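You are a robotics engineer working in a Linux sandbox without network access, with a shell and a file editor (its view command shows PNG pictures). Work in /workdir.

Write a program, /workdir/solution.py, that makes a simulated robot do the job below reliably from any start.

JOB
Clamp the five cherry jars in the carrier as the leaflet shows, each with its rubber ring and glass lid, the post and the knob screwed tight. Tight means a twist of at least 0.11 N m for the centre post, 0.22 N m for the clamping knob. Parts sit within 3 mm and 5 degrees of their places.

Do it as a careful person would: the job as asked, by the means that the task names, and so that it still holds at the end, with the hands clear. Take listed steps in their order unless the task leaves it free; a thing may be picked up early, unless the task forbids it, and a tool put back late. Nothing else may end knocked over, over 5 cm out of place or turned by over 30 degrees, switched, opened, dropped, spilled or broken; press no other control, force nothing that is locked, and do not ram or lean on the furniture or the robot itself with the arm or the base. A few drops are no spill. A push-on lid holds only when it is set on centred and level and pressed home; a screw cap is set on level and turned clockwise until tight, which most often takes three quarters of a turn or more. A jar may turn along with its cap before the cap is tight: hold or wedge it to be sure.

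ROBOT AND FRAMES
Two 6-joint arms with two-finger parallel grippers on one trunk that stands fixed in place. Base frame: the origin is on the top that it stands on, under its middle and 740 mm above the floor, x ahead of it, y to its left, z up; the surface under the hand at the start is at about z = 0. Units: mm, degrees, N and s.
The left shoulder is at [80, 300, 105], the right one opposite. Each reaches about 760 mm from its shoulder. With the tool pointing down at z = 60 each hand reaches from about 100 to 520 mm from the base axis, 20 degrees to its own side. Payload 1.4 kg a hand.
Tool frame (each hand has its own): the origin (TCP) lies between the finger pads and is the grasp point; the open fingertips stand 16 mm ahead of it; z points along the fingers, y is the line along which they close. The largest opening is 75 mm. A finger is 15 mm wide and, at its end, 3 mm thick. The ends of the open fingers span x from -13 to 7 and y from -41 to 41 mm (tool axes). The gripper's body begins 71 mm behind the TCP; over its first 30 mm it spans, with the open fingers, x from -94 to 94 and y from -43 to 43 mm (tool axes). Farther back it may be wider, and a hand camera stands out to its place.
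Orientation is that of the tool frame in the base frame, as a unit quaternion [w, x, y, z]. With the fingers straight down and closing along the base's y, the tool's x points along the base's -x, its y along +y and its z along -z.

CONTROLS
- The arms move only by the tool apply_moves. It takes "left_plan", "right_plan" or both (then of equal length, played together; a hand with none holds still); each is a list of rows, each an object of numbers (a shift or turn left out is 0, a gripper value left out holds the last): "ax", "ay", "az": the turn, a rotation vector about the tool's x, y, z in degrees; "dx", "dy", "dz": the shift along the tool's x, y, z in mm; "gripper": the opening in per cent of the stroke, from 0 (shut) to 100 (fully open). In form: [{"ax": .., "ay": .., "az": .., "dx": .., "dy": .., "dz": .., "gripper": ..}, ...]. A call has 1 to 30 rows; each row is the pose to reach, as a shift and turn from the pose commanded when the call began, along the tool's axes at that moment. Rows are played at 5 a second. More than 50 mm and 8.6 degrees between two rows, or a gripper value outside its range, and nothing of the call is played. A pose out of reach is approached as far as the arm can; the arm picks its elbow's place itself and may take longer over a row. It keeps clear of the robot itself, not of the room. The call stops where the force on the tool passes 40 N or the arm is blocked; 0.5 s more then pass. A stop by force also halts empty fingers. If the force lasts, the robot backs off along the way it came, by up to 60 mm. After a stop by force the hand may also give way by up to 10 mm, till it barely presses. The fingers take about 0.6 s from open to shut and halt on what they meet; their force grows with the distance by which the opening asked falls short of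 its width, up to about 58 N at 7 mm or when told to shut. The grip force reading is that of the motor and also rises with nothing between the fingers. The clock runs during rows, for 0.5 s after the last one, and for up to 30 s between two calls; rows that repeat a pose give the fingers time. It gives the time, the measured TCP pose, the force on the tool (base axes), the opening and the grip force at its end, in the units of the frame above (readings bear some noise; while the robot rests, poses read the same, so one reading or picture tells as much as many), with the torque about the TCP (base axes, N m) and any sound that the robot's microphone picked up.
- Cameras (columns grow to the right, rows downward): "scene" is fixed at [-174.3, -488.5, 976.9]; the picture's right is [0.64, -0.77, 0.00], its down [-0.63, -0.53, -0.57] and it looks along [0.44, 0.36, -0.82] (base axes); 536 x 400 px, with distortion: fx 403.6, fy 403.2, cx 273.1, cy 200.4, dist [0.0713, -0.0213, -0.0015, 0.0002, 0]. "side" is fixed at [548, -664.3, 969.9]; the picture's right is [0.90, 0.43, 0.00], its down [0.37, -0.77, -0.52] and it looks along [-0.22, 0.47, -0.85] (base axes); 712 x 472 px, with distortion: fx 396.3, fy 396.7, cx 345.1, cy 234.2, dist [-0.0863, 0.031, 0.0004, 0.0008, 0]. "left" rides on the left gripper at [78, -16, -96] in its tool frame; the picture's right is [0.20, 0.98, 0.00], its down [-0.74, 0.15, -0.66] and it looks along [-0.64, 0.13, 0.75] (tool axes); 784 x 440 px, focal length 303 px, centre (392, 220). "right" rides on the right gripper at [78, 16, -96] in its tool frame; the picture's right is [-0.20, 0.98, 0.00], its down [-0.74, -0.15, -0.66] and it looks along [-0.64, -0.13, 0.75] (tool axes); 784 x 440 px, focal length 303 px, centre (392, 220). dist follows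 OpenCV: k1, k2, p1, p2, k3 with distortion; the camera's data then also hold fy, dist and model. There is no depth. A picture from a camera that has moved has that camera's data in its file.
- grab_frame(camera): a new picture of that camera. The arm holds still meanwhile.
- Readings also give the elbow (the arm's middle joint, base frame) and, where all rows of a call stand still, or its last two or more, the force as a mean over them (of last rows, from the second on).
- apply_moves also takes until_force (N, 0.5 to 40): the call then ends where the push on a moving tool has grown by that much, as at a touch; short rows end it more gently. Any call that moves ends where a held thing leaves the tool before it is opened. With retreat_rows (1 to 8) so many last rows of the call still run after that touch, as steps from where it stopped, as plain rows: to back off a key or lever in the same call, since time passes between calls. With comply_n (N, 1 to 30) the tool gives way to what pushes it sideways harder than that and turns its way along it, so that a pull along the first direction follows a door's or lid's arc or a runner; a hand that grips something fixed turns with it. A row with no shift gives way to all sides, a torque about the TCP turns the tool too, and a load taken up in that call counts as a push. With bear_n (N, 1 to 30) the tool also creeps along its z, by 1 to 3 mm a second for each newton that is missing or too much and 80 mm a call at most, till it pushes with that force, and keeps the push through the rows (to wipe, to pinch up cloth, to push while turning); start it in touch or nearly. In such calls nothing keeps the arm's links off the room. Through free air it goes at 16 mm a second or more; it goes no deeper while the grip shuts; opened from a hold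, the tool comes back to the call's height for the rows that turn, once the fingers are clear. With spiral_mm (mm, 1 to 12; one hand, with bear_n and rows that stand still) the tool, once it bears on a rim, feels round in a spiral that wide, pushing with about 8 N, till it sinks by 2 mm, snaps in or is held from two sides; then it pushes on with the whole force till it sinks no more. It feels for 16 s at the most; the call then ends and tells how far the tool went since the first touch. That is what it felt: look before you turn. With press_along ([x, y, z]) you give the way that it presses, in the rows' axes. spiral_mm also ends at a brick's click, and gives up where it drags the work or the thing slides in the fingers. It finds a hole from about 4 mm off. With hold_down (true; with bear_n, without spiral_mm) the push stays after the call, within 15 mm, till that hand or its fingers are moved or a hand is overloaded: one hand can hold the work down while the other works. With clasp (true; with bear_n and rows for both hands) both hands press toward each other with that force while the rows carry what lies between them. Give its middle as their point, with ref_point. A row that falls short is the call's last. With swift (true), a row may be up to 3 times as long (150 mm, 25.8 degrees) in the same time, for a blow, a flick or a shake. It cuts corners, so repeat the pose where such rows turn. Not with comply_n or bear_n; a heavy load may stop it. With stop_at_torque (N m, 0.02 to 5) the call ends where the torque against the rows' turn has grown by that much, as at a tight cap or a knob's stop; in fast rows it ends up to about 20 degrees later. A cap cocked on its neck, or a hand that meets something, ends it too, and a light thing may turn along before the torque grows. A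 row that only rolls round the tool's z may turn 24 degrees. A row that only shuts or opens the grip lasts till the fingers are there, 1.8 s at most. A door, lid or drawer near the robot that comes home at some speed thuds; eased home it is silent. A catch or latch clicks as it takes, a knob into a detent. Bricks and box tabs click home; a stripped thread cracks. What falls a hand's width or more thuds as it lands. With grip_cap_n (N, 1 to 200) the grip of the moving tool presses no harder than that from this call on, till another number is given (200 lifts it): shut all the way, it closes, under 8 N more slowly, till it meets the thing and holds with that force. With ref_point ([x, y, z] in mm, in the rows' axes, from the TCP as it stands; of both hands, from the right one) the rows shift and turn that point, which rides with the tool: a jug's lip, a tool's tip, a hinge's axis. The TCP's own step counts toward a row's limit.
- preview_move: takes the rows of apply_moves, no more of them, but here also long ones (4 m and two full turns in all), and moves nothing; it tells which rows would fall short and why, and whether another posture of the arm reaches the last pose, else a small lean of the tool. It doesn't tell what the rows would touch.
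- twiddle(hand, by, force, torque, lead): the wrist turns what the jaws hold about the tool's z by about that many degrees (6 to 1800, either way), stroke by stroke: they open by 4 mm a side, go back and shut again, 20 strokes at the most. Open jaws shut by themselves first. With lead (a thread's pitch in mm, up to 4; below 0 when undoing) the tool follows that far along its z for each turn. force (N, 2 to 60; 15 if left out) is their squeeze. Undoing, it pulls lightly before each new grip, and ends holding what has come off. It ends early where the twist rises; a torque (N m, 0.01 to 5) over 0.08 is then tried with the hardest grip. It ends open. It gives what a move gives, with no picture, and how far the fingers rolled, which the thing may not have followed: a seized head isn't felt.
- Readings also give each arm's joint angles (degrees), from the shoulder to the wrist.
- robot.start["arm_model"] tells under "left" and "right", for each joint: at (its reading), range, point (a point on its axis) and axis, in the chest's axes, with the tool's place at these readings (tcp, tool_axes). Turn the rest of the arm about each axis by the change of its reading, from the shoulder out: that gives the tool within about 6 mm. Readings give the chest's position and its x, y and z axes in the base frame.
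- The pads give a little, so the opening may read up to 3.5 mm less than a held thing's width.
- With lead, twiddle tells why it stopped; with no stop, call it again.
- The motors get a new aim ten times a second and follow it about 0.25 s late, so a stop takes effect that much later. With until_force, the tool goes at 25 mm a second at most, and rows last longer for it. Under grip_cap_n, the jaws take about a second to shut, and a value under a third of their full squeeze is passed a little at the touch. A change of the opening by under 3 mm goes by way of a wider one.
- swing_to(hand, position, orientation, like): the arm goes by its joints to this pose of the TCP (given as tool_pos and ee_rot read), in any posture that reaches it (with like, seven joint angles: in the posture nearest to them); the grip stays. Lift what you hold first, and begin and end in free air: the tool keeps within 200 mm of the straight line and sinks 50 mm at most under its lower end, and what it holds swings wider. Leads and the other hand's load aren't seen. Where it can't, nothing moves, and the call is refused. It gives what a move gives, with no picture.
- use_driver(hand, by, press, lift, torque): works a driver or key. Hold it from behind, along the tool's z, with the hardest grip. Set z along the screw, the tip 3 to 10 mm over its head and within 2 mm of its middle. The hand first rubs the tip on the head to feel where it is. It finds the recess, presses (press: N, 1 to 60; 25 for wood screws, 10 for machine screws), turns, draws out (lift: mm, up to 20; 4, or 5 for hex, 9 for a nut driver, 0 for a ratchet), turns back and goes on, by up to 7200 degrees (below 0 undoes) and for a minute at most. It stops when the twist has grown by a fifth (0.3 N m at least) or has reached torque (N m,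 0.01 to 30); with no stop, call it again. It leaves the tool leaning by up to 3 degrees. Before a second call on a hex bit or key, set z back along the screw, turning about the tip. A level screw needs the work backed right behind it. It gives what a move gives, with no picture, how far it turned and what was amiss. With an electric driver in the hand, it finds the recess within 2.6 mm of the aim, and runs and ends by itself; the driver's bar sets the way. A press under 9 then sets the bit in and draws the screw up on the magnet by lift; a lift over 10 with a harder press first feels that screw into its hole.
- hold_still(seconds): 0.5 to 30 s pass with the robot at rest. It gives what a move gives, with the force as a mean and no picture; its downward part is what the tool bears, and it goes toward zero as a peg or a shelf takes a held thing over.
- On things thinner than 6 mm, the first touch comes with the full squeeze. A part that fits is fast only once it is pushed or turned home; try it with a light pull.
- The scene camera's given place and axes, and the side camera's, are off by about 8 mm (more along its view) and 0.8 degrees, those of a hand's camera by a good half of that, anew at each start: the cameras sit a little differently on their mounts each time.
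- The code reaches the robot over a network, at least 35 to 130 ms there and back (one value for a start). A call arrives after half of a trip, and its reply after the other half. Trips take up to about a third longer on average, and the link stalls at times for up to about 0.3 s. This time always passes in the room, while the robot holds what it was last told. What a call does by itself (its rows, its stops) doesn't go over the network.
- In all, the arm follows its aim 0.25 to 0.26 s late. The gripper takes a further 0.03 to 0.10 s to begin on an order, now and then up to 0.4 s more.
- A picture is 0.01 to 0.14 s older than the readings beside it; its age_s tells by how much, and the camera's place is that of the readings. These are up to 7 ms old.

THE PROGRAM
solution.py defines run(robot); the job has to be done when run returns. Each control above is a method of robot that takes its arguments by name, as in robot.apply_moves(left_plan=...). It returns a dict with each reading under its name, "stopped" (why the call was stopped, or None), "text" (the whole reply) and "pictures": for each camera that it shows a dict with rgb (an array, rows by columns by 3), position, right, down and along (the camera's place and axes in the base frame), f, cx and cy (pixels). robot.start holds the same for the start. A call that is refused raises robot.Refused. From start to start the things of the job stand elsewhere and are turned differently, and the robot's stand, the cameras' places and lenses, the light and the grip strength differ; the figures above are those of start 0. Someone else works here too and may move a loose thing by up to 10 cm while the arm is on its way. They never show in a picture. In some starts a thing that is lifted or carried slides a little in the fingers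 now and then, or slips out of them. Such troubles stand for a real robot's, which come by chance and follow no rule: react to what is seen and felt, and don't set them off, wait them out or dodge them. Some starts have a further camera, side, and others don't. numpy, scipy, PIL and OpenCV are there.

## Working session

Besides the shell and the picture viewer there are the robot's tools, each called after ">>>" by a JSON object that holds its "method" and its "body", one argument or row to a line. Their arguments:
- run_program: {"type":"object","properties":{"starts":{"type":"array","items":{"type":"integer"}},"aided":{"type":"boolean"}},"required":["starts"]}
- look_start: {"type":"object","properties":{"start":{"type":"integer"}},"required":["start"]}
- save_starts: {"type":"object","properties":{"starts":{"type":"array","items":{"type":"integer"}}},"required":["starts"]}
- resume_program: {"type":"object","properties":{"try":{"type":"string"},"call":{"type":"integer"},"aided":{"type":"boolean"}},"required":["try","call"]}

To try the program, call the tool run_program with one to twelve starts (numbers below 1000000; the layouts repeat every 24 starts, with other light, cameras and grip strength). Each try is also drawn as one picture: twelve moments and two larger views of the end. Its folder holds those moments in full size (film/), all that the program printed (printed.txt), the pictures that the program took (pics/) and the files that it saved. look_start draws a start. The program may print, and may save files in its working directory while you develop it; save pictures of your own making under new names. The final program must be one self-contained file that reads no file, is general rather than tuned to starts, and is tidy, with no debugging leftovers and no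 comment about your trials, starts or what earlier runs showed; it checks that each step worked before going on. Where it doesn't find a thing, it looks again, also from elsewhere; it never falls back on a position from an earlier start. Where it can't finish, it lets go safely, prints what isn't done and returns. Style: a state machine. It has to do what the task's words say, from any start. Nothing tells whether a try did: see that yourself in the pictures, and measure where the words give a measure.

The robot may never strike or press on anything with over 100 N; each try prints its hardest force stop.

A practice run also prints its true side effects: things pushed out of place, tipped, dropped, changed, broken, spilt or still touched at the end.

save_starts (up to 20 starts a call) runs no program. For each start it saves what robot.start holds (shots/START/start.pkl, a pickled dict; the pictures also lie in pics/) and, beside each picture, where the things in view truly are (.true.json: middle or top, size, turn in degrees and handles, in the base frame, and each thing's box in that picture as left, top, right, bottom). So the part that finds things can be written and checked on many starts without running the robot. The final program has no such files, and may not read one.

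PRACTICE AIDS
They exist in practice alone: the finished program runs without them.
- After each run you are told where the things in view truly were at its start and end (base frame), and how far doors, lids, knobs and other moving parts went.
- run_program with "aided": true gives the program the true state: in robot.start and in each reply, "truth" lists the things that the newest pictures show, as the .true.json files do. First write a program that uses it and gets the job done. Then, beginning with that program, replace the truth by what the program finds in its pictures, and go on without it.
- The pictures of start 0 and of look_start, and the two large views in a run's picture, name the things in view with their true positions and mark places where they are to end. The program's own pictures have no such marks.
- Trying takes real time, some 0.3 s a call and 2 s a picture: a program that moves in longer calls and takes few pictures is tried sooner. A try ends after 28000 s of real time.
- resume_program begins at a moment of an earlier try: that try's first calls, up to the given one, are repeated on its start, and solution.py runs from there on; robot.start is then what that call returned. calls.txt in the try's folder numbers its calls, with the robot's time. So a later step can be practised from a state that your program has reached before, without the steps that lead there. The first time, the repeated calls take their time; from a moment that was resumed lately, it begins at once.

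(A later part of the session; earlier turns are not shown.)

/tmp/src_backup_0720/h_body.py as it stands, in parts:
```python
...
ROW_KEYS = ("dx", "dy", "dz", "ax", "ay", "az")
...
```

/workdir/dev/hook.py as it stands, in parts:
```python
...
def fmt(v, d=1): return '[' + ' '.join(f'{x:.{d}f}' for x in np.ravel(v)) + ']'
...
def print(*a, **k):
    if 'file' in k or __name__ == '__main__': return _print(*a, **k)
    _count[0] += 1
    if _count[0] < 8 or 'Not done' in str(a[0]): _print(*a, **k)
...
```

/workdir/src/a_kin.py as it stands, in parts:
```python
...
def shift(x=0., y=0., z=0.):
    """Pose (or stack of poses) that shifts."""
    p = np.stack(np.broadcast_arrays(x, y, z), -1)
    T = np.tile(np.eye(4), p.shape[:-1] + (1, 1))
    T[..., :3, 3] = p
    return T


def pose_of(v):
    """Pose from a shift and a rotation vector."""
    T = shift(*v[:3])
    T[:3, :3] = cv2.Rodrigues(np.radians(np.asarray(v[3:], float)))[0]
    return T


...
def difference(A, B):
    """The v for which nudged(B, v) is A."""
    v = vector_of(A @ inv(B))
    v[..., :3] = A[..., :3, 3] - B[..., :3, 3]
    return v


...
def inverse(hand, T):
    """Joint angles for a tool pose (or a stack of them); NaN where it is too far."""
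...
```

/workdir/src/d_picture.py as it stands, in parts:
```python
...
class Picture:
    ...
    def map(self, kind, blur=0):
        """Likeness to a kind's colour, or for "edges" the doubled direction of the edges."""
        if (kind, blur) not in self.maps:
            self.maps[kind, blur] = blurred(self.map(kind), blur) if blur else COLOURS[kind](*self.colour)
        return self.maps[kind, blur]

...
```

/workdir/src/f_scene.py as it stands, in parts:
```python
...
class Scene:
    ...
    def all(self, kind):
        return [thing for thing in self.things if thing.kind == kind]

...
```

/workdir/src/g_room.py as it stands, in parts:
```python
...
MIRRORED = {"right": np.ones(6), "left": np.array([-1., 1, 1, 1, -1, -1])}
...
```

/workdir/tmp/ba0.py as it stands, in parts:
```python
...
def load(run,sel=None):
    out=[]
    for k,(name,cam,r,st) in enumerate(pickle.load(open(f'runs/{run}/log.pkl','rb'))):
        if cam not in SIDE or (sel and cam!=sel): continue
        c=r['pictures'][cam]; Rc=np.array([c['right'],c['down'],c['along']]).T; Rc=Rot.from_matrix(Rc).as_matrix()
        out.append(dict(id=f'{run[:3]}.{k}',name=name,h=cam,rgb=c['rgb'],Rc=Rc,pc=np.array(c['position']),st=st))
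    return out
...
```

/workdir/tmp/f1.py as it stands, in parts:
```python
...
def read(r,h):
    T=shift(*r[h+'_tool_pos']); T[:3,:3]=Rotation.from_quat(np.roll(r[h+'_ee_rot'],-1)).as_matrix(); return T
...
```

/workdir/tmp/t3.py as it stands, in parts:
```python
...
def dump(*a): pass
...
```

```bash
cd /workdir && grep -n -B24 -A22 "TROUBLE the hand does not" runs/031_start207/trace.txt | cut -c1-170; grep -n -B14 -A12 "TROUBLE there is no clear" runs/031_start209/trace.txt | cut -c1-170 | head -70
```

```text
349-  328 9r rel[2.9 1.8 40.2] tilt 8.6 yaw -1 F[-2 4 -1] Tz -0.04 gap 4.5/13  
350-  329 LOOK seen rel[2.3 2.5 39.6] tilt 8.4 yaw -0 cJJwrJJlskP inhand[0.6 -0.9 1.6 -3.8 -4.9 2.1]
351-  330 6r rel[-0.2 -0.8 19.2] tilt 7.7 yaw 0 F[-2 3 -1] Tz -0.02 gap 4.5/13  
352-  331 LOOK seen rel[0.1 -0.6 19.2] tilt 7.5 yaw 0 cJJwrrJlskP inhand[0.6 -0.9 1.6 -3.8 -4.9 2.1]
353-331 HOOK ring  t=644 cpu=125
354-  332 5r rel[-1.1 -1.3 8.8] tilt 7.6 yaw 0 F[2 -4 1] Tz 0.03 gap 4.5/13  
355-  333 LOOK seen rel[0.3 -1.6 8.2] tilt 7.4 yaw 0 cJJwrrrJlskP inhand[0.6 -0.9 1.7 -3.9 -4.9 2.1]
356-  334 4r rel[-0.9 -1.2 7.1] tilt 7.8 yaw -0 F[0 -2 1] Tz 0.02 gap 4.5/13  
357-  335 4r rel[0.7 1.3 7.4] tilt 8.3 yaw -1 F[0 -1 -0] Tz 0.00 gap 4.5/13  
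358-335 RELEASE ring  t=651 cpu=126
359-  336 2r rel[1.5 1.5 7.2] tilt 8.6 yaw -1 F[0 -0 0] Tz 0.01 gap 15.5/0  
360-  337 5r rel[-0.0 0.0 0.0] tilt 0.0 yaw -1 F[-2 2 -2] Tz 0.00 gap 15.5/0  
361-337 CHECK ring  t=654 cpu=126
362-  338 LOOK seen rel[-0.1 0.5 -0.3] tilt 0.1 yaw -0 clJJwrJJlskP 
363-OFFSET True [0.5 -0.3 0.1 0.4] [269 -92 76]y-145t0
364-338 CHOOSE   t=654 cpu=127
365-  339 26r rel[-65.3 -0.9 -74.5] tilt 0.0 yaw 144 F[-0 0 -1] Tz 0.06 gap 15.5/0  
366-339 APPROACH ring right at [508 -33 16] pitch 8 -> [346 -113 75] t=662 cpu=129
367-  340 15r hand[25.7 -74.3 81.9 2.0 -4.5 0.6] F[-5 -2 -2] Tz 0.05 gap 19.7/0  
368-  341 LOOK UNSEEN hand[23.8 -74.4 80.9 2.0 -4.7 0.6] lwlss 
369-  342 5r hand[18.0 10.6 31.6 2.5 -3.8 -0.2] F[-6 -3 -3] Tz 0.02 gap 19.7/0  
370-  343 LOOK seen hand[18.1 12.7 31.4 2.8 -4.1 -0.1] rwrls 
371-343 GRASP ring  t=668 cpu=130
372-  344 7r hand[-21.2 -11.9 9.1 -2.9 4.8 -0.0] F[4 3 0] Tz 0.04 gap 19.7/0  
373:TROUBLE the hand does not get to the ring
374-344 RECOVER ring  t=671 cpu=130
375-  345 2r rel[-25.6 179.4 -58.4] tilt 0.1 yaw -111 F[4 2 0] Tz 0.01 gap 29.7/0  
376-  346 16r rel[-25.6 179.4 -58.4] tilt 0.1 yaw -111 F[3 2 -0] Tz -0.03 gap 29.7/0  
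377-  347 LOOK seen rel[-25.7 179.2 -58.3] tilt 0.1 yaw -111 rJs 
378-347 CHOOSE   t=676 cpu=131
379-347 APPROACH ring right at [508 -33 16] pitch 16 -> [346 -113 74] t=676 cpu=133
380-  348 LOOK seen hand[-10.6 -2.5 52.9 -10.7 -7.5 -7.2] rlJs 
381-  349 6r hand[-12.6 -11.4 42.0 -2.5 2.4 0.1] F[-2 -1 -2] Tz -0.02 gap 19.7/0  
382-  350 LOOK seen hand[-14.1 -9.6 42.4 -2.6 2.6 0.2] rwrJls 
383-350 GRASP ring  t=681 cpu=134
384-  351 7r hand[-0.0 -1.5 8.9 -0.1 0.2 0.0] F[3 3 -0] Tz -0.02 gap 19.7/0  
385-  352 LOOK seen hand[0.3 0.2 8.2 -0.1 0.1 0.3] rr 
386-  353 4r hand[-0.3 -0.1 1.2 -0.1 -0.2 0.4] F[3 2 3] Tz 0.01 gap 19.7/0  
387-  354 LOOK seen hand[0.4 -0.1 1.6 0.0 -0.1 0.3] rr 
388-  355 3r hand[0.3 -0.3 1.2 0.2 -0.2 -0.0] F[4 2 3] Tz 0.03 gap 19.6/0  
389-  356 3r hand[-0.1 0.2 0.7 0.2 -0.2 0.1] F[1 0 4] Tz 0.02 gap 19.6/0  
390-  357 2r hand[0.1 0.6 1.2 0.4 -0.3 0.0] F[3 2 5] Tz 0.03 gap 3.5/12  
391-  358 5r rel[-25.9 180.5 -38.9] tilt 0.4 yaw -111 F[-5 -3 -1] Tz 0.02 gap 3.5/12  
392-  359 LOOK seen rel[-31.4 178.9 -38.5] tilt 0.7 yaw -101 rwrs inhand[-0.2 -0.5 1.9 -2.5 -0.4 -9.9]
393-359 CARRY ring  t=692 cpu=136
394-  360 16r rel[-17.5 88.2 41.3] tilt 6.9 yaw -48 F[2 1 -1] Tz -0.04 gap 3.6/12  
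395-  361 LOOK seen rel[-17.6 89.2 42.8] tilt 6.8 yaw -49 rlrrrs inhand[-0.1 -0.5 1.9 -2.4 -0.3 -9.8]
312-  292 LOOK seen hand[-45.8 40.5 133.2 -3.9 -6.4 8.2] rrrrrj 
313-  293 5r hand[-0.4 -2.7 65.3 -1.0 -0.1 0.3] F[-4 -1 -1] Tz 0.02 gap 74.9/0  
314-  294 LOOK seen hand[-0.9 -2.4 65.2 -1.0 -0.1 0.5] rrrrj 
315-294 GRASP jar  t=602 cpu=115
316-  295 8r hand[0.4 1.0 18.2 -0.3 0.2 0.2] F[1 1 2] Tz -0.02 gap 74.9/0  
317-  296 LOOK seen hand[0.3 0.1 17.8 -0.4 0.4 0.1] rrrrj 
318-  297 5r hand[-0.7 0.3 -2.2 0.1 0.3 -0.0] F[-0 0 -1] Tz 0.01 gap 74.9/0  
319-  298 LOOK seen hand[-1.0 0.7 -2.7 0.2 0.4 0.1] rrrj 
320-  299 3r hand[-0.2 1.5 -0.2 0.3 -0.2 -0.2] F[4 3 1] Tz -0.02 gap 74.9/0  
321-  300 3r hand[0.1 -0.8 1.0 0.2 -0.0 -0.0] F[-4 -1 -0] Tz 0.01 gap 74.9/0  
322-  301 2r hand[0.3 -0.2 2.1 0.3 -0.2 -0.0] F[2 1 3] Tz 0.03 gap 55.4/35  
323-  302 5r rel[-478.2 -182.9 14.8] tilt 0.5 yaw 150 F[-3 -1 -4] Tz 0.01 gap 55.4/35  
324-  303 LOOK seen rel[-477.9 -183.5 14.7] tilt 0.8 yaw 150 rrrrj inhand[-0.6 -0.0 2.0 -0.4 -0.3 -0.1]
325-303 CARRY jar  t=614 cpu=117
326:TROUBLE there is no clear way
327-303 RECOVER jar  t=614 cpu=128
328-  304 4r rel[-477.4 -184.2 25.4] tilt 0.9 yaw 150 F[-4 -2 -3] Tz 0.00 gap 55.4/35  
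329-  305 LOOK seen rel[-477.2 -183.8 25.7] tilt 0.9 yaw 150 rrrrj inhand[-0.6 0.0 2.0 -0.5 -0.3 -0.1]
330-305 CARRY jar  t=626 cpu=128
331:TROUBLE there is no clear way
332-305 RECOVER jar  t=626 cpu=138
333-  306 4r rel[-477.3 -184.0 39.2] tilt 0.7 yaw 150 F[-4 -3 -4] Tz 0.00 gap 55.4/35  
334-  307 LOOK seen rel[-477.3 -183.9 39.1] tilt 0.8 yaw 150 rrrrj inhand[-0.6 0.0 2.0 -0.5 -0.3 -0.1]
335-307 CARRY jar  t=639 cpu=139
336-  308 10r rel[25.0 84.1 57.9] tilt 0.8 yaw 22 F[2 2 -2] Tz 0.03 gap 55.4/35  
337-  309 LOOK seen rel[23.8 84.8 56.8] tilt 1.1 yaw 22 rrrj inhand[-0.6 0.0 2.0 -0.5 -0.3 -0.1]
338-  310 7r rel[3.8 1.2 28.1] tilt 0.5 yaw -0 F[0 1 -2] Tz 0.01 gap 55.4/35  
339-  311 LOOK seen rel[3.4 2.0 28.0] tilt 0.5 yaw -0 rrrj inhand[-0.6 0.0 2.1 -0.5 -0.3 -0.1]
340-  312 6r rel[1.2 -1.0 6.9] tilt 0.3 yaw -0 F[0 0 -1] Tz -0.02 gap 55.4/35  
341-  313 LOOK seen rel[0.9 -0.9 6.9] tilt 0.4 yaw -0 rrrj inhand[-0.6 0.0 2.1 -0.5 -0.3 -0.1]
342-313 SEAT jar  t=648 cpu=141
343-  314 4r rel[-0.4 -0.4 1.4] tilt 0.2 yaw 0 F[-0 -0 -1] Tz -0.01 gap 55.4/36  
```

```bash
cd /workdir && cat > tmp/u5.py <<'E'
exec(open('dev/load.py').read())
run=sys.argv[1]; lo,hi=map(int,sys.argv[2].split('-'))
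log=pickle.load(open(f'runs/{run}/log.pkl','rb'))
def rd(o,h):
    T=shift(*o[h+'_tool_pos']); T[:3,:3]=Rotation.from_quat(np.roll(o[h+'_ee_rot'],-1)).as_matrix(); return T
prev=None
for n,k,kw,o in log:
    if k!='apply_moves': continue
    h='left' if 'left_plan' in kw else 'right'
    if lo<=n<=hi:
        want=rd(prev,h)@pose_of([kw[h+'_plan'][-1][a] for a in ROW_KEYS])
        print(n,h,len(kw[h+'_plan']),'t',o['time'],'at',fmt(o[h+'_tool_pos']),'err',fmt(difference(rd(o,h),want)),'q',fmt(inverse(h,rd(o,h))),'qwant',fmt(inverse(h,want)),fmt(o[h+'_joint angles']),o['text'].split('\n')[0][:100])
    prev=o
E
python tmp/u5.py 031_start207 337-356
```

```text
337 left 5 t 653.8 at [269.8 -105.1 130.1] err [1.1 -0.7 0.7 -0.4 -0.2 -0.0] q [-57.3 34.8 58.6 71.0 3.5 -47.6] qwant [-57.4 34.9 58.4 71.4 3.4 -47.6] [57.3 34.8 0.0 58.5 71.0 86.5 47.6] time: 653.8
339 left 26 t 662.5 at [263.1 503.8 320.2] err [0.0 0.7 3.3 0.2 0.2 0.3] q [44.7 -14.4 78.6 70.8 -0.7 -0.2] qwant [45.0 -15.0 80.0 70.0 -0.0 0.0] [-44.8 -14.4 0.0 78.6 70.8 90.6 0.1] time: 662.5
340 right 15 t 666.2 at [515.2 -117.5 119.8] err [6.9 -1.5 0.3 0.4 -1.4 0.4] q [19.1 46.8 39.6 80.6 5.6 65.4] qwant [19.5 46.8 39.4 82.3 5.7 66.2] [19.1 46.8 0.0 39.6 80.7 95.6 65.4] time: 666.2
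342 right 5 t 668.3 at [506.8 -29.7 70.8] err [17.1 10.6 2.0 2.6 -4.0 -0.2] q [28.5 56.4 33.4 78.9 6.1 75.7] qwant [28.4 56.3 33.4 83.7 6.4 75.4] [28.5 56.4 0.0 33.4 78.9 96.1 75.7] time: 668.3
344 right 7 t 671.0 at [467.0 -53.4 44.1] err [-21.8 -11.1 -3.3 -2.8 4.7 -0.1] q [28.5 53.4 44.4 81.4 6.8 75.7] qwant [28.3 54.1 42.6 77.1 6.5 75.4] [28.5 53.4 0.0 44.5 81.3 96.8 75.7] time: 671.0
345 right 2 t 672.0 at [465.4 -53.9 43.3] err [-1.6 -0.5 -0.8 -0.1 0.3 -0.1] q [28.5 53.2 44.9 81.4 6.8 75.8] qwant [28.5 53.4 44.4 81.4 6.8 75.7] [28.5 53.2 0.0 45.0 81.3 96.8 75.7] time: 672.0
346 right 16 t 675.8 at [474.2 -45.3 89.8] err [10.1 7.6 0.9 1.8 -2.2 -0.1] q [36.2 49.1 42.5 82.6 27.9 82.7] qwant [36.3 48.8 43.3 85.1 28.1 82.6] [36.2 49.1 0.0 42.6 82.5 117.9 82.5] time: 675.8
349 right 6 t 680.8 at [474.7 -53.7 78.7] err [-11.4 -10.2 0.5 -2.4 2.4 -0.2] q [31.0 49.3 43.8 80.1 14.8 70.3] qwant [31.0 49.6 43.6 76.7 14.0 70.2] [31.0 49.2 0.0 43.9 80.0 104.8 70.3] time: 680.8
351 right 7 t 683.4 at [488.7 -44.1 46.4] err [-0.3 -0.3 -1.1 -0.1 0.3 -0.1] q [30.8 48.9 52.1 68.9 13.8 70.4] qwant [30.8 48.6 52.5 68.5 13.9 70.3] [30.8 48.9 0.0 52.1 68.9 103.8 70.3] time: 683.4
353 right 4 t 685.3 at [488.1 -43.8 39.3] err [-0.3 0.4 1.1 -0.1 -0.2 0.4] q [30.9 48.4 54.6 66.7 14.0 70.3] qwant [30.8 48.6 54.6 66.8 13.8 70.7] [30.8 48.4 0.0 54.7 66.6 103.8 70.3] time: 685.3
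355 right 3 t 687.0 at [488.0 -43.9 39.0] err [0.3 -0.2 1.3 0.2 -0.2 -0.0] q [30.9 48.2 55.1 66.4 13.9 70.7] qwant [30.9 48.5 54.9 66.6 14.0 70.7] [30.8 48.1 0.0 55.3 66.2 103.9 70.5] time: 687.0
356 right 3 t 688.2 at [487.7 -43.3 38.5] err [-0.0 0.3 0.8 0.2 -0.2 0.1] q [30.9 48.1 55.4 66.1 13.8 70.6] qwant [30.9 48.5 54.8 66.6 14.0 70.7] [30.9 47.9 0.0 55.6 65.9 103.9 70.6] time: 688.2
```

```bash
cd /workdir && cat > tmp/u6.py <<'E'
exec(open('dev/load.py').read())
def rd(o,h):
    T=shift(*o[h+'_tool_pos']); T[:3,:3]=Rotation.from_quat(np.roll(o[h+'_ee_rot'],-1)).as_matrix(); return T
rows=[]
for f in sorted(glob.glob('runs/02[5-7]*/log.pkl')+glob.glob('runs/031*/log.pkl')):
    log=pickle.load(open(f,'rb')); prev=None; cmd={}
    for n,k,kw,o in log:
        if k!='apply_moves': continue
        h='left' if 'left_plan' in kw else 'right'
        if prev is not None and h in cmd:
            step=pose_of([kw[h+'_plan'][-1][a] for a in ROW_KEYS]); cmd[h]=cmd[h]@step
            want=rd(prev,h)@step
            if not o['stopped']:
                q,qw=inverse(h,rd(o,h)),inverse(h,want); s=MIRRORED[h]
                rows.append((f[5:-8],n,h,q*s,qw*s,o[h+'_force'],o[h+'_tool_pos'],'out of reach' in o['text']))
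        if h not in cmd or o['stopped']: cmd[h]=rd(o,h)
        prev=o
pickle.dump(rows,open('tmp/u6.pkl','wb'))
print(len(rows))
for r in rows:
    e=r[3]-r[4]
    if np.abs(e[3:]).max()>3 : print(r[0],r[1],r[2][0],'q',fmt(r[3],0),'e',fmt(e),'F',fmt(r[5],0),fmt(r[6],0),r[7])
E
timeout 550 python tmp/u6.py > tmp/u6.txt; wc -l tmp/u6.txt; head -90 tmp/u6.txt
```

```text
261 tmp/u6.txt
24076
025_start53 236 r q [85 39 67 73 -9 93] e [-0.0 0.1 -2.9 3.3 -0.0 -0.1] F [-0 0 0] [27 149 68] True
025_start53 310 r q [88 41 54 85 -2 95] e [-1.2 0.3 -0.8 0.6 -3.2 -1.6] F [0 -4 -1] [27 149 109] True
025_start53 316 r q [89 39 59 80 1 97] e [0.1 -0.9 5.7 -5.4 0.0 0.0] F [1 0 0] [25 150 91] True
025_start59 572 l q [89 31 87 42 -11 -23] e [-0.0 -0.5 -1.8 3.1 0.3 -0.2] F [0 1 2] [51 -146 33] True
025_start59 577 l q [88 41 60 68 -2 12] e [-2.3 -4.6 5.3 -3.9 -4.7 -14.3] F [2 -0 2] [64 -145 67] True
025_start63 231 r q [88 39 53 83 -1 -107] e [-4.9 2.6 2.5 -1.7 -13.8 -4.5] F [-1 2 1] [118 167 126] True
025_start63 233 r q [88 39 53 83 -1 -107] e [-4.9 2.6 2.5 -1.7 -13.8 -4.5] F [0 1 1] [118 167 126] True
025_start63 235 r q [88 39 53 83 -1 -107] e [-4.9 2.6 2.4 -1.6 -13.8 -4.5] F [-0 2 1] [118 167 126] True
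025_start63 237 r q [88 39 53 83 -1 -107] e [-4.9 2.6 2.4 -1.6 -13.8 -4.5] F [0 1 2] [118 167 126] True
025_start63 239 r q [88 39 53 83 -1 -107] e [-4.9 2.6 2.4 -1.6 -13.8 -4.5] F [-0 1 1] [118 167 126] True
025_start63 241 r q [88 39 53 83 -1 -107] e [-4.9 2.6 2.5 -1.7 -13.8 -4.5] F [0 1 -1] [118 167 126] True
025_start63 243 r q [88 39 53 83 -1 -107] e [-4.9 2.6 2.4 -1.6 -13.8 -4.5] F [-0 1 0] [118 167 126] True
025_start63 245 r q [88 39 53 83 -1 -107] e [-4.9 2.6 2.4 -1.7 -13.8 -4.5] F [-1 0 0] [118 167 126] True
025_start63 247 r q [88 39 53 83 -1 -107] e [-4.9 2.6 2.4 -1.7 -13.8 -4.5] F [1 1 1] [118 167 126] True
025_start63 249 r q [88 39 53 83 -1 -107] e [-4.9 2.6 2.4 -1.7 -13.8 -4.5] F [-0 0 1] [118 167 126] True
025_start63 251 r q [88 39 53 83 -1 -107] e [-4.9 2.7 2.4 -1.6 -13.8 -4.5] F [-0 -0 0] [118 167 126] True
025_start63 253 r q [88 39 53 83 -1 -107] e [-4.9 2.6 2.4 -1.7 -13.8 -4.5] F [1 1 0] [118 167 126] True
025_start63 255 r q [88 39 53 83 -1 -107] e [-4.9 2.6 2.4 -1.7 -13.8 -4.5] F [0 0 0] [118 167 126] True
025_start63 257 r q [88 39 53 83 -1 -107] e [-4.9 2.6 2.5 -1.7 -13.8 -4.5] F [-1 0 -0] [118 167 126] True
025_start63 259 r q [88 39 53 83 -1 -107] e [-4.9 2.6 2.5 -1.7 -13.8 -4.5] F [0 -0 0] [118 167 126] True
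025_start63 261 r q [88 39 53 83 -1 -107] e [-4.9 2.6 2.5 -1.7 -13.8 -4.5] F [0 1 0] [118 167 126] True
025_start63 263 r q [88 39 53 83 -1 -107] e [-4.9 2.6 2.5 -1.7 -13.8 -4.5] F [0 -0 -0] [118 167 126] True
025_start63 265 r q [88 39 53 83 -1 -107] e [-4.9 2.6 2.5 -1.7 -13.8 -4.5] F [-0 0 0] [118 167 126] True
025_start63 267 r q [88 39 53 83 -1 -107] e [-4.9 2.6 2.5 -1.7 -13.8 -4.5] F [0 1 1] [118 167 126] True
025_start63 269 r q [88 39 53 83 -1 -107] e [-4.9 2.6 2.5 -1.7 -13.8 -4.5] F [0 -0 0] [118 167 126] True
025_start63 271 r q [88 39 53 83 -1 -107] e [-4.9 2.6 2.5 -1.7 -13.8 -4.5] F [-0 -1 0] [118 167 126] True
025_start63 273 r q [88 39 53 83 -1 -107] e [-4.9 2.6 2.5 -1.7 -13.8 -4.5] F [-0 1 -0] [118 167 126] True
025_start63 275 r q [88 39 53 83 -1 -107] e [-4.9 2.6 2.5 -1.7 -13.8 -4.5] F [-0 0 -0] [118 167 126] True
025_start63 277 r q [88 39 53 83 -1 -107] e [-4.9 2.6 2.5 -1.7 -13.8 -4.5] F [0 0 0] [118 167 126] True
025_start63 279 r q [88 39 53 83 -1 -107] e [-4.9 2.6 2.5 -1.7 -13.8 -4.5] F [-0 -0 1] [118 167 126] True
025_start63 281 r q [88 39 53 83 -1 -107] e [-4.9 2.6 2.5 -1.7 -13.8 -4.5] F [-0 0 -1] [118 167 126] True
025_start63 283 r q [88 39 53 83 -1 -107] e [-4.9 2.6 2.5 -1.7 -13.8 -4.5] F [0 -1 0] [118 167 126] True
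025_start63 285 r q [88 39 53 83 -1 -107] e [-4.9 2.6 2.5 -1.7 -13.8 -4.5] F [0 -0 -0] [118 167 126] True
025_start63 287 r q [88 39 53 83 -1 -107] e [-4.9 2.6 2.5 -1.7 -13.7 -4.5] F [-0 -1 0] [118 167 126] True
025_start63 289 r q [88 39 53 83 -1 -107] e [-4.9 2.6 2.5 -1.7 -13.8 -4.5] F [-0 0 0] [118 167 126] True
025_start63 291 r q [88 39 53 83 -1 -107] e [-4.9 2.6 2.5 -1.7 -13.8 -4.5] F [0 1 -0] [118 167 126] True
025_start63 293 r q [88 39 53 83 -1 -107] e [-4.9 2.6 2.5 -1.7 -13.8 -4.5] F [1 -0 -0] [118 167 126] True
025_start63 295 r q [88 39 53 83 -1 -107] e [-4.9 2.6 2.5 -1.7 -13.8 -4.5] F [-0 0 -1] [118 167 126] True
025_start63 297 r q [88 39 53 83 -1 -107] e [-4.9 2.6 2.5 -1.7 -13.8 -4.5] F [0 0 0] [118 167 126] True
025_start63 299 r q [88 39 53 83 -1 -107] e [-4.9 2.6 2.5 -1.7 -13.8 -4.5] F [0 0 -0] [118 167 126] True
025_start63 301 r q [88 39 53 83 -1 -107] e [-4.9 2.6 2.5 -1.7 -13.8 -4.5] F [-1 0 -0] [118 167 126] True
025_start63 303 r q [88 39 53 83 -1 -107] e [-4.9 2.6 2.5 -1.7 -13.8 -4.5] F [0 0 0] [118 167 126] True
025_start63 305 r q [88 39 53 83 -1 -107] e [-4.9 2.6 2.5 -1.7 -13.8 -4.5] F [0 -0 0] [118 167 126] True
025_start63 307 r q [88 39 53 83 -1 -107] e [-4.9 2.6 2.5 -1.7 -13.8 -4.5] F [1 0 1] [118 167 126] True
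025_start63 309 r q [88 39 53 83 -1 -107] e [-4.9 2.6 2.5 -1.7 -13.8 -4.5] F [-0 -0 -1] [118 167 126] True
025_start63 311 r q [88 39 53 83 -1 -107] e [-4.9 2.6 2.5 -1.7 -13.8 -4.5] F [-0 -0 1] [118 167 126] True
025_start63 313 r q [88 39 53 83 -1 -107] e [-4.9 2.6 2.5 -1.7 -13.8 -4.5] F [0 0 -1] [118 167 126] True
025_start63 315 r q [88 39 53 83 -1 -107] e [-4.9 2.6 2.5 -1.7 -13.8 -4.5] F [0 0 -1] [118 167 126] True
025_start63 317 r q [88 39 53 83 -1 -107] e [-4.9 2.6 2.5 -1.7 -13.8 -4.5] F [-0 -0 -0] [118 167 126] True
025_start63 319 r q [88 39 53 83 -1 -107] e [-4.9 2.6 2.5 -1.7 -13.8 -4.5] F [1 1 0] [118 167 126] True
025_start63 321 r q [88 39 53 83 -1 -107] e [-4.9 2.6 2.5 -1.7 -13.8 -4.5] F [-1 -0 0] [118 167 126] True
025_start63 323 r q [88 39 53 83 -1 -107] e [-4.9 2.6 2.5 -1.7 -13.8 -4.5] F [-0 0 0] [118 167 126] True
025_start63 325 r q [88 39 53 83 -1 -107] e [-4.9 2.6 2.5 -1.7 -13.8 -4.5] F [0 1 1] [118 167 126] True
025_start63 327 r q [88 39 53 83 -1 -107] e [-4.9 2.6 2.5 -1.7 -13.8 -4.5] F [0 1 -0] [118 167 126] True
025_start63 329 r q [88 39 53 83 -1 -107] e [-5.0 2.5 2.7 -1.8 -13.9 -4.6] F [0 0 0] [118 167 126] True
025_start63 331 r q [88 39 53 83 -1 -107] e [-4.9 2.6 2.5 -1.7 -13.8 -4.5] F [-0 1 -1] [118 167 126] True
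025_start63 333 r q [88 39 53 83 -1 -107] e [-4.9 2.6 2.5 -1.7 -13.8 -4.6] F [-0 1 0] [118 167 126] True
025_start63 335 r q [88 39 53 83 -1 -107] e [-4.9 2.6 2.5 -1.7 -13.8 -4.5] F [0 0 -0] [118 167 126] True
025_start63 337 r q [88 39 53 83 -1 -107] e [-4.9 2.6 2.5 -1.7 -13.8 -4.5] F [0 0 -0] [118 167 126] True
025_start63 339 r q [88 39 53 83 -1 -107] e [-4.9 2.7 2.4 -1.6 -13.8 -4.5] F [0 -0 1] [118 167 126] True
025_start63 341 r q [88 39 53 83 -1 -107] e [-4.9 2.6 2.5 -1.7 -13.8 -4.5] F [0 -0 0] [118 167 126] True
025_start63 343 r q [88 39 53 83 -1 -107] e [-4.9 2.6 2.5 -1.7 -13.8 -4.5] F [0 -0 -1] [118 167 126] True
025_start63 345 r q [88 39 53 83 -1 -107] e [-4.9 2.6 2.5 -1.7 -13.8 -4.5] F [-0 0 -0] [118 167 126] True
025_start63 347 r q [88 39 53 83 -1 -107] e [-4.9 2.6 2.5 -1.7 -13.8 -4.5] F [0 -0 0] [118 167 126] True
025_start63 349 r q [88 39 53 83 -1 -107] e [-4.9 2.6 2.5 -1.7 -13.8 -4.5] F [-1 -1 -0] [118 167 126] True
025_start63 351 r q [88 39 53 83 -1 -107] e [-4.9 2.6 2.4 -1.6 -13.8 -4.5] F [0 0 -0] [118 167 126] True
025_start63 353 r q [88 39 53 83 -1 -107] e [-4.9 2.6 2.5 -1.7 -13.8 -4.5] F [0 0 0] [118 167 126] True
025_start63 355 r q [88 39 53 83 -1 -107] e [-4.9 2.6 2.5 -1.7 -13.8 -4.5] F [0 -0 -0] [118 167 126] True
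025_start63 357 r q [88 39 53 83 -1 -107] e [-4.9 2.6 2.5 -1.7 -13.8 -4.5] F [0 1 -1] [118 167 126] True
025_start63 359 r q [88 39 53 83 -1 -107] e [-4.9 2.6 2.5 -1.7 -13.8 -4.5] F [-1 1 0] [118 167 126] True
025_start63 361 r q [88 39 53 83 -1 -107] e [-4.9 2.6 2.5 -1.7 -13.8 -4.5] F [0 0 0] [118 167 126] True
025_start63 363 r q [88 39 53 83 -1 -107] e [-4.9 2.6 2.5 -1.7 -13.8 -4.5] F [0 -0 -0] [118 167 126] True
025_start63 365 r q [88 39 53 83 -1 -107] e [-4.9 2.6 2.5 -1.7 -13.8 -4.5] F [0 1 0] [118 167 126] True
025_start63 367 r q [88 39 53 83 -1 -107] e [-4.9 2.6 2.5 -1.7 -13.8 -4.5] F [0 0 0] [118 167 126] True
025_start63 369 r q [88 39 53 83 -1 -107] e [-4.9 2.6 2.5 -1.7 -13.8 -4.5] F [-1 -0 -0] [118 167 126] True
025_start63 371 r q [88 39 53 83 -1 -107] e [-4.9 2.6 2.5 -1.7 -13.8 -4.5] F [-1 -1 0] [118 167 126] True
025_start63 373 r q [88 39 53 83 -1 -107] e [-4.9 2.6 2.5 -1.7 -13.8 -4.5] F [1 1 0] [118 167 126] True
025_start63 375 r q [88 39 53 83 -1 -107] e [-4.9 2.6 2.5 -1.7 -13.8 -4.5] F [-0 0 1] [118 167 126] True
025_start63 377 r q [88 39 53 83 -1 -107] e [-4.9 2.6 2.5 -1.7 -13.8 -4.5] F [0 1 -0] [118 167 126] True
025_start63 379 r q [88 39 53 83 -1 -107] e [-4.9 2.6 2.5 -1.7 -13.8 -4.5] F [0 1 0] [118 167 126] True
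025_start63 381 r q [88 39 53 83 -1 -107] e [-4.9 2.6 2.5 -1.7 -13.8 -4.7] F [0 -1 0] [118 167 126] True
025_start63 383 r q [88 39 53 83 -1 -107] e [-4.9 2.7 2.4 -1.6 -13.8 -4.5] F [-0 -0 -0] [118 167 126] True
025_start63 385 r q [88 39 53 83 -1 -107] e [-4.9 2.7 2.4 -1.6 -13.8 -4.5] F [-0 -1 0] [118 167 126] True
025_start63 387 r q [88 39 53 83 -1 -107] e [-4.9 2.7 2.4 -1.6 -13.8 -4.5] F [0 0 0] [118 167 126] True
025_start63 389 r q [88 39 53 83 -1 -107] e [-4.9 2.7 2.4 -1.6 -13.8 -4.5] F [-0 0 -0] [118 167 126] True
025_start63 391 r q [88 39 53 83 -1 -107] e [-4.9 2.7 2.4 -1.6 -13.8 -4.5] F [0 1 0] [118 167 126] True
025_start63 393 r q [88 39 53 83 -1 -107] e [-4.9 2.7 2.4 -1.6 -13.8 -4.5] F [0 0 0] [118 167 126] True
025_start63 395 r q [88 39 53 83 -1 -107] e [-4.9 2.7 2.4 -1.6 -13.8 -4.5] F [-0 0 1] [118 167 126] True
025_start63 397 r q [88 39 53 83 -1 -107] e [-4.9 2.7 2.4 -1.6 -13.8 -4.5] F [0 1 -0] [118 167 126] True
```

```bash
cd /workdir && grep -v "025_start63" tmp/u6.txt | head -70; cat > tmp/u7.py <<'E'
import pickle,numpy as np
rows=pickle.load(open('tmp/u6.pkl','rb'))
rows=[r for r in rows if not r[7] and np.isfinite(r[4]).all()]
qw=np.array([r[4] for r in rows]); e=np.array([r[3]-r[4] for r in rows])
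for lo in range(70,90,2):
    m=(qw[:,3]>=lo)&(qw[:,3]<lo+2); print('q4',lo,m.sum(),np.percentile(e[m,3],[0,1,50,99,100]).round(1) if m.any() else '')
for lo in range(28,50,2):
    m=(qw[:,2]>=lo)&(qw[:,2]<lo+2); print('q3',lo,m.sum(),np.percentile(e[m,3],[0,1,50,99,100]).round(1) if m.any() else '')
E
python tmp/u7.py
```

```text
24076
025_start53 236 r q [85 39 67 73 -9 93] e [-0.0 0.1 -2.9 3.3 -0.0 -0.1] F [-0 0 0] [27 149 68] True
025_start53 310 r q [88 41 54 85 -2 95] e [-1.2 0.3 -0.8 0.6 -3.2 -1.6] F [0 -4 -1] [27 149 109] True
025_start53 316 r q [89 39 59 80 1 97] e [0.1 -0.9 5.7 -5.4 0.0 0.0] F [1 0 0] [25 150 91] True
025_start59 572 l q [89 31 87 42 -11 -23] e [-0.0 -0.5 -1.8 3.1 0.3 -0.2] F [0 1 2] [51 -146 33] True
025_start59 577 l q [88 41 60 68 -2 12] e [-2.3 -4.6 5.3 -3.9 -4.7 -14.3] F [2 -0 2] [64 -145 67] True
025_start64 515 l q [81 54 39 70 -12 -42] e [-0.1 2.0 -8.0 6.7 0.0 -0.2] F [0 -5 1] [138 -216 64] True
025_start64 522 l q [85 54 35 83 -2 -109] e [-4.3 3.5 0.2 -0.8 -13.8 -4.2] F [0 3 0] [142 -218 82] True
025_start64 524 l q [85 54 35 83 -2 -109] e [-4.4 3.3 0.9 -1.0 -13.9 -4.1] F [0 3 -1] [142 -218 82] True
025_start64 526 l q [85 54 35 83 -2 -109] e [-4.4 3.3 0.9 -1.0 -13.9 -4.1] F [-0 2 -1] [142 -218 82] True
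025_start64 528 l q [85 54 35 83 -2 -109] e [-4.4 3.4 0.8 -0.9 -13.9 -4.1] F [-0 2 -0] [142 -218 82] True
025_start64 530 l q [85 54 35 83 -2 -109] e [-4.4 3.3 0.9 -1.0 -13.9 -4.1] F [-1 2 -0] [142 -218 82] True
025_start64 532 l q [85 54 35 83 -2 -109] e [-4.4 3.3 0.9 -1.0 -13.9 -4.1] F [-1 2 -0] [142 -218 82] True
025_start64 534 l q [85 54 35 83 -2 -109] e [-4.4 3.3 0.9 -1.0 -13.9 -4.1] F [1 2 -1] [142 -218 82] True
025_start64 536 l q [85 54 35 83 -2 -109] e [-4.4 3.3 0.9 -1.0 -13.9 -4.1] F [1 2 -0] [142 -218 82] True
025_start64 538 l q [85 54 35 83 -2 -109] e [-4.4 3.3 0.9 -1.0 -13.9 -4.1] F [-1 2 -1] [142 -218 82] True
025_start64 540 l q [85 54 35 83 -2 -109] e [-4.4 3.3 0.9 -1.0 -13.9 -4.1] F [-1 1 0] [142 -218 82] True
025_start64 542 l q [85 55 35 83 -2 -109] e [-4.4 3.4 0.7 -0.9 -13.9 -4.1] F [1 2 0] [142 -218 82] True
025_start64 544 l q [85 54 35 83 -2 -109] e [-4.4 3.3 0.9 -1.0 -13.9 -4.1] F [-0 1 0] [142 -218 82] True
025_start64 546 l q [85 54 35 83 -2 -109] e [-4.4 3.3 0.9 -1.0 -13.9 -4.1] F [0 1 0] [142 -218 82] True
025_start64 548 l q [85 54 35 83 -2 -109] e [-4.4 3.3 0.9 -1.0 -13.9 -4.1] F [0 1 -0] [142 -218 82] True
025_start64 550 l q [85 54 35 83 -2 -109] e [-4.4 3.3 0.9 -1.0 -13.9 -4.1] F [1 1 -1] [142 -218 82] True
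025_start64 552 l q [85 54 35 83 -2 -109] e [-4.4 3.3 0.8 -1.0 -13.9 -4.1] F [-0 1 -0] [142 -218 82] True
025_start64 554 l q [85 54 35 83 -2 -109] e [-4.4 3.3 0.8 -1.0 -13.9 -4.1] F [-0 1 -0] [142 -218 82] True
025_start64 556 l q [85 55 35 84 -2 -109] e [-4.4 3.6 0.3 -0.6 -13.9 -4.1] F [-1 2 -0] [142 -218 82] True
025_start64 558 l q [85 55 35 84 -2 -109] e [-4.4 3.3 0.8 -1.0 -13.9 -4.1] F [0 0 -0] [142 -218 82] True
025_start64 560 l q [85 55 35 84 -2 -109] e [-4.4 3.3 0.8 -1.0 -13.9 -4.1] F [-0 1 1] [142 -218 82] True
025_start64 562 l q [85 55 35 84 -2 -109] e [-4.4 3.3 0.8 -1.0 -13.9 -4.1] F [0 -0 0] [142 -218 82] True
025_start64 564 l q [85 55 35 84 -2 -109] e [-4.4 3.3 0.9 -1.0 -13.9 -4.1] F [0 1 1] [142 -218 82] True
025_start64 566 l q [85 54 35 83 -2 -109] e [-4.4 3.1 1.2 -1.1 -13.9 -4.2] F [-0 1 -0] [142 -217 82] True
025_start64 568 l q [85 54 35 83 -2 -109] e [-4.4 3.3 0.8 -0.9 -13.9 -4.1] F [0 0 -0] [142 -217 82] True
025_start64 570 l q [85 54 35 83 -2 -109] e [-4.4 3.3 0.8 -0.9 -13.9 -4.1] F [-0 1 -1] [142 -217 82] True
025_start64 572 l q [85 54 35 83 -2 -109] e [-4.4 3.3 0.8 -0.9 -13.9 -4.1] F [-0 1 1] [142 -217 82] True
025_start64 574 l q [85 54 35 83 -2 -109] e [-4.4 3.3 0.8 -0.9 -13.9 -4.1] F [1 0 -0] [142 -217 82] True
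025_start64 576 l q [85 54 35 83 -2 -109] e [-4.4 3.3 0.8 -0.9 -13.9 -4.1] F [-1 1 -0] [142 -217 82] True
025_start64 578 l q [85 54 35 83 -2 -109] e [-4.4 3.3 0.9 -1.0 -13.9 -4.1] F [0 0 0] [142 -217 82] True
025_start64 580 l q [85 54 35 83 -2 -109] e [-4.4 3.3 0.8 -0.9 -13.9 -4.1] F [-0 1 0] [142 -217 82] True
025_start64 582 l q [85 54 35 83 -2 -109] e [-4.4 3.3 0.8 -0.9 -13.9 -4.1] F [0 0 0] [142 -217 82] True
025_start64 584 l q [85 54 35 83 -2 -109] e [-4.4 3.3 0.8 -0.9 -13.9 -4.1] F [0 -0 -0] [142 -217 82] True
025_start64 586 l q [85 54 35 83 -2 -109] e [-4.4 3.3 0.8 -0.9 -13.9 -4.1] F [0 0 0] [142 -217 82] True
025_start64 588 l q [85 54 35 83 -2 -109] e [-4.4 3.3 0.8 -0.9 -13.9 -4.1] F [1 0 -0] [142 -217 82] True
025_start64 590 l q [85 54 35 83 -2 -109] e [-4.4 3.3 0.8 -0.9 -13.9 -4.1] F [1 0 -1] [142 -217 82] True
025_start64 592 l q [85 54 35 83 -2 -109] e [-4.4 3.3 0.8 -0.9 -13.9 -4.1] F [-0 1 -1] [142 -217 82] True
025_start64 594 l q [85 54 35 83 -2 -109] e [-4.4 3.3 0.8 -0.9 -13.9 -4.1] F [1 -0 1] [142 -217 82] True
025_start64 596 l q [85 54 35 83 -2 -109] e [-4.4 3.3 0.9 -1.0 -13.9 -4.2] F [-0 -0 0] [142 -217 82] True
025_start64 598 l q [85 54 35 83 -2 -109] e [-4.4 3.4 0.7 -0.8 -13.9 -4.1] F [0 0 -0] [142 -217 82] True
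025_start64 600 l q [85 54 35 83 -2 -109] e [-4.4 3.4 0.7 -0.8 -13.9 -4.1] F [0 -1 -1] [142 -217 82] True
025_start64 602 l q [85 54 35 83 -2 -109] e [-4.4 3.4 0.7 -0.8 -13.9 -4.1] F [0 0 -1] [142 -217 82] True
025_start64 604 l q [85 54 35 83 -2 -109] e [-4.4 3.4 0.7 -0.8 -13.9 -4.1] F [0 0 0] [142 -217 82] True
025_start64 606 l q [85 54 35 83 -2 -109] e [-4.4 3.4 0.7 -0.8 -13.9 -4.1] F [-1 1 0] [142 -217 82] True
025_start64 608 l q [85 54 35 83 -2 -109] e [-4.4 3.4 0.7 -0.8 -13.9 -4.1] F [0 1 0] [142 -217 82] True
025_start64 610 l q [85 54 35 83 -2 -109] e [-4.4 3.4 0.7 -0.8 -13.9 -4.1] F [0 -0 0] [142 -217 82] True
025_start64 612 l q [85 54 35 83 -2 -109] e [-4.4 3.4 0.7 -0.8 -13.9 -4.1] F [0 -0 1] [142 -217 82] True
025_start64 614 l q [85 54 35 83 -2 -109] e [-4.4 3.4 0.7 -0.8 -13.9 -4.1] F [-0 0 0] [142 -217 82] True
025_start64 616 l q [85 54 35 83 -2 -109] e [-4.4 3.4 0.7 -0.8 -13.9 -4.1] F [0 0 -0] [142 -217 82] True
025_start64 618 l q [85 54 35 83 -2 -109] e [-4.4 3.4 0.7 -0.8 -13.9 -4.1] F [-0 1 0] [142 -217 82] True
025_start64 620 l q [85 54 35 83 -2 -109] e [-4.4 3.4 0.7 -0.8 -13.9 -4.1] F [0 -0 -0] [142 -217 82] True
025_start64 622 l q [85 54 35 83 -2 -109] e [-4.4 3.4 0.7 -0.8 -13.9 -4.1] F [1 0 -0] [142 -217 82] True
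025_start64 624 l q [85 54 35 83 -2 -109] e [-4.4 3.4 0.7 -0.8 -13.9 -4.1] F [-0 0 0] [142 -217 82] True
025_start64 626 l q [85 54 35 83 -2 -109] e [-4.4 3.4 0.7 -0.8 -13.9 -4.1] F [0 0 -1] [142 -217 82] True
025_start64 628 l q [85 54 35 83 -2 -109] e [-4.4 3.4 0.7 -0.8 -13.9 -4.1] F [1 0 0] [142 -217 82] True
025_start64 630 l q [85 54 35 83 -2 -109] e [-4.4 3.4 0.7 -0.8 -13.9 -4.1] F [-0 0 0] [142 -217 82] True
025_start64 632 l q [85 54 35 83 -2 -109] e [-4.4 3.4 0.7 -0.8 -13.9 -4.1] F [-0 0 1] [142 -217 82] True
025_start64 634 l q [85 54 35 83 -2 -109] e [-4.4 3.4 0.7 -0.8 -13.9 -4.1] F [-0 0 -1] [142 -217 82] True
025_start64 636 l q [85 54 35 83 -2 -109] e [-4.4 3.4 0.7 -0.8 -13.9 -4.1] F [-0 -0 1] [142 -217 82] True
025_start64 638 l q [85 54 35 83 -2 -109] e [-4.4 3.4 0.7 -0.8 -13.9 -4.1] F [1 0 -0] [142 -217 82] True
025_start64 640 l q [85 54 35 83 -2 -109] e [-4.4 3.4 0.7 -0.8 -13.9 -4.1] F [-0 -0 0] [142 -217 82] True
025_start64 642 l q [85 54 35 83 -2 -109] e [-4.4 3.4 0.7 -0.8 -13.9 -4.1] F [-1 -1 -0] [142 -217 82] True
025_start64 644 l q [85 54 35 83 -2 -109] e [-4.4 3.4 0.7 -0.8 -13.9 -4.1] F [0 -0 0] [142 -217 82] True
025_start64 646 l q [85 54 35 83 -2 -109] e [-4.4 3.4 0.7 -0.8 -13.9 -4.1] F [-0 -0 0] [142 -217 82] True
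q4 70 2211 [-2.3 -1.1  0.   1.1 14.2]
q4 72 1531 [-4.8 -1.2  0.   1.1  1.6]
q4 74 1372 [-2.  -1.2 -0.   1.   2.7]
q4 76 1005 [-4.7 -1.2  0.   1.1  4.3]
q4 78 1187 [-4.2 -1.1  0.   1.1  2.3]
q4 80 1971 [-2.9 -1.  -0.   1.   2.1]
q4 82 1456 [-4.7 -0.9  0.   1.1  1.7]
q4 84 467 [-6.  -1.6 -0.   0.8  1.1]
q4 86 110 [-1.5 -1.5 -0.2  0.9  1. ]
q4 88 1 [-0.9 -0.9 -0.9 -0.9 -0.9]
q3 28 0 
q3 30 3 [-6.  -5.9 -1.3 -0.1 -0. ]
q3 32 17 [-4.7 -4.7 -0.2  2.   2.1]
q3 34 148 [-3.  -1.7  0.   1.   1.9]
q3 36 31 [-1.2 -1.2 -0.   2.4  2.9]
q3 38 47 [-2.  -1.9 -0.1  1.7  2.2]
q3 40 59 [-1.7 -1.6  0.2  1.3  1.5]
q3 42 86 [-2.5 -1.9  0.1  3.5  4.3]
q3 44 120 [-1.2 -1.2 -0.   2.2  2.7]
q3 46 164 [-1.6 -1.3  0.1  1.3  1.5]
q3 48 179 [-1.2 -0.9  0.   1.3  1.4]
```

```bash
cd /workdir && grep "False" tmp/u6.txt | head -40; echo; grep True tmp/u6.txt | grep -v "^025" | head -20
```

```text
026_start73 831 l q [-3 39 69 75 2 4] e [0.3 1.2 1.8 -4.2 1.3 0.1] F [1 1 -1] [441 326 53] False
026_start73 909 l q [3 58 40 87 -0 9] e [0.3 -3.1 4.9 -3.0 0.3 0.1] F [0 0 -0] [490 272 33] False
026_start73 919 l q [6 18 114 9 7 10] e [0.2 -0.3 -0.0 -5.0 0.5 0.4] F [-4 1 13] [498 269 22] False
026_start73 922 l q [6 15 108 23 7 10] e [-0.0 1.3 -0.1 3.7 -0.0 -0.3] F [-1 -0 -1] [481 271 49] False
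026_start75 104 r q [13 25 101 72 33 -55] e [-0.4 -0.2 1.6 -4.7 -2.7 0.4] F [-0 -0 -3] [362 -357 75] False
026_start76 284 l q [43 22 65 84 -20 -63] e [0.3 0.5 -0.6 0.5 3.9 -0.1] F [0 -1 -1] [323 26 177] False
026_start76 729 l q [24 58 28 88 -8 21] e [-0.1 -5.3 9.6 -5.6 -0.3 -0.4] F [-3 2 -1] [475 77 81] False
026_start78 611 l q [-0 34 78 69 1 -67] e [-0.3 0.8 1.6 -4.8 -0.7 -0.6] F [0 0 -2] [454 344 47] False
026_start87 328 r q [29 55 34 79 7 76] e [0.1 -0.1 0.5 -4.5 0.3 0.2] F [-6 -4 -4] [503 -31 75] False
026_start87 337 r q [31 55 32 79 13 78] e [-0.1 -0.3 0.2 -6.0 -0.4 0.0] F [3 -0 -0] [510 -24 91] False
026_start87 339 r q [-40 -6 58 84 8 0] e [5.2 9.4 -21.5 14.2 8.0 0.2] F [1 -2 3] [264 -499 358] False
026_start88 550 l q [18 28 60 66 -9 -18] e [-0.5 1.5 -3.4 4.3 -1.3 -0.0] F [4 -0 2] [487 151 168] False
031_start207 342 r q [28 56 33 79 6 76] e [0.0 0.0 0.0 -4.7 -0.3 0.3] F [-6 -3 -3] [507 -30 71] False
031_start207 344 r q [28 53 44 81 7 76] e [0.2 -0.7 1.9 4.3 0.3 0.2] F [4 3 0] [467 -53 44] False
031_start207 349 r q [31 49 44 80 15 70] e [-0.0 -0.3 0.2 3.4 0.9 0.0] F [-2 -1 -2] [475 -54 79] False

026_start73 764 l q [-8 42 50 88 -12 -9] e [-2.4 -7.5 7.0 -10.2 -7.6 -6.6] F [3 1 1] [461 330 114] True
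026_start73 815 l q [-4 48 49 88 2 3] e [-0.3 -8.3 11.3 -13.6 0.3 -0.8] F [-5 1 -1] [464 329 79] True
026_start73 857 l q [-10 32 62 88 6 -1] e [-0.1 -3.6 5.7 -4.7 -0.1 0.3] F [-1 -0 -1] [408 380 131] True
026_start78 197 l q [63 1 131 86 31 -30] e [22.8 15.3 6.5 1.8 6.3 -12.2] F [-0 0 -3] [195 265 110] True
026_start80 912 l q [11 53 47 88 1 9] e [0.2 -13.7 21.5 -13.9 1.0 0.6] F [-6 1 -1] [460 217 48] True
```

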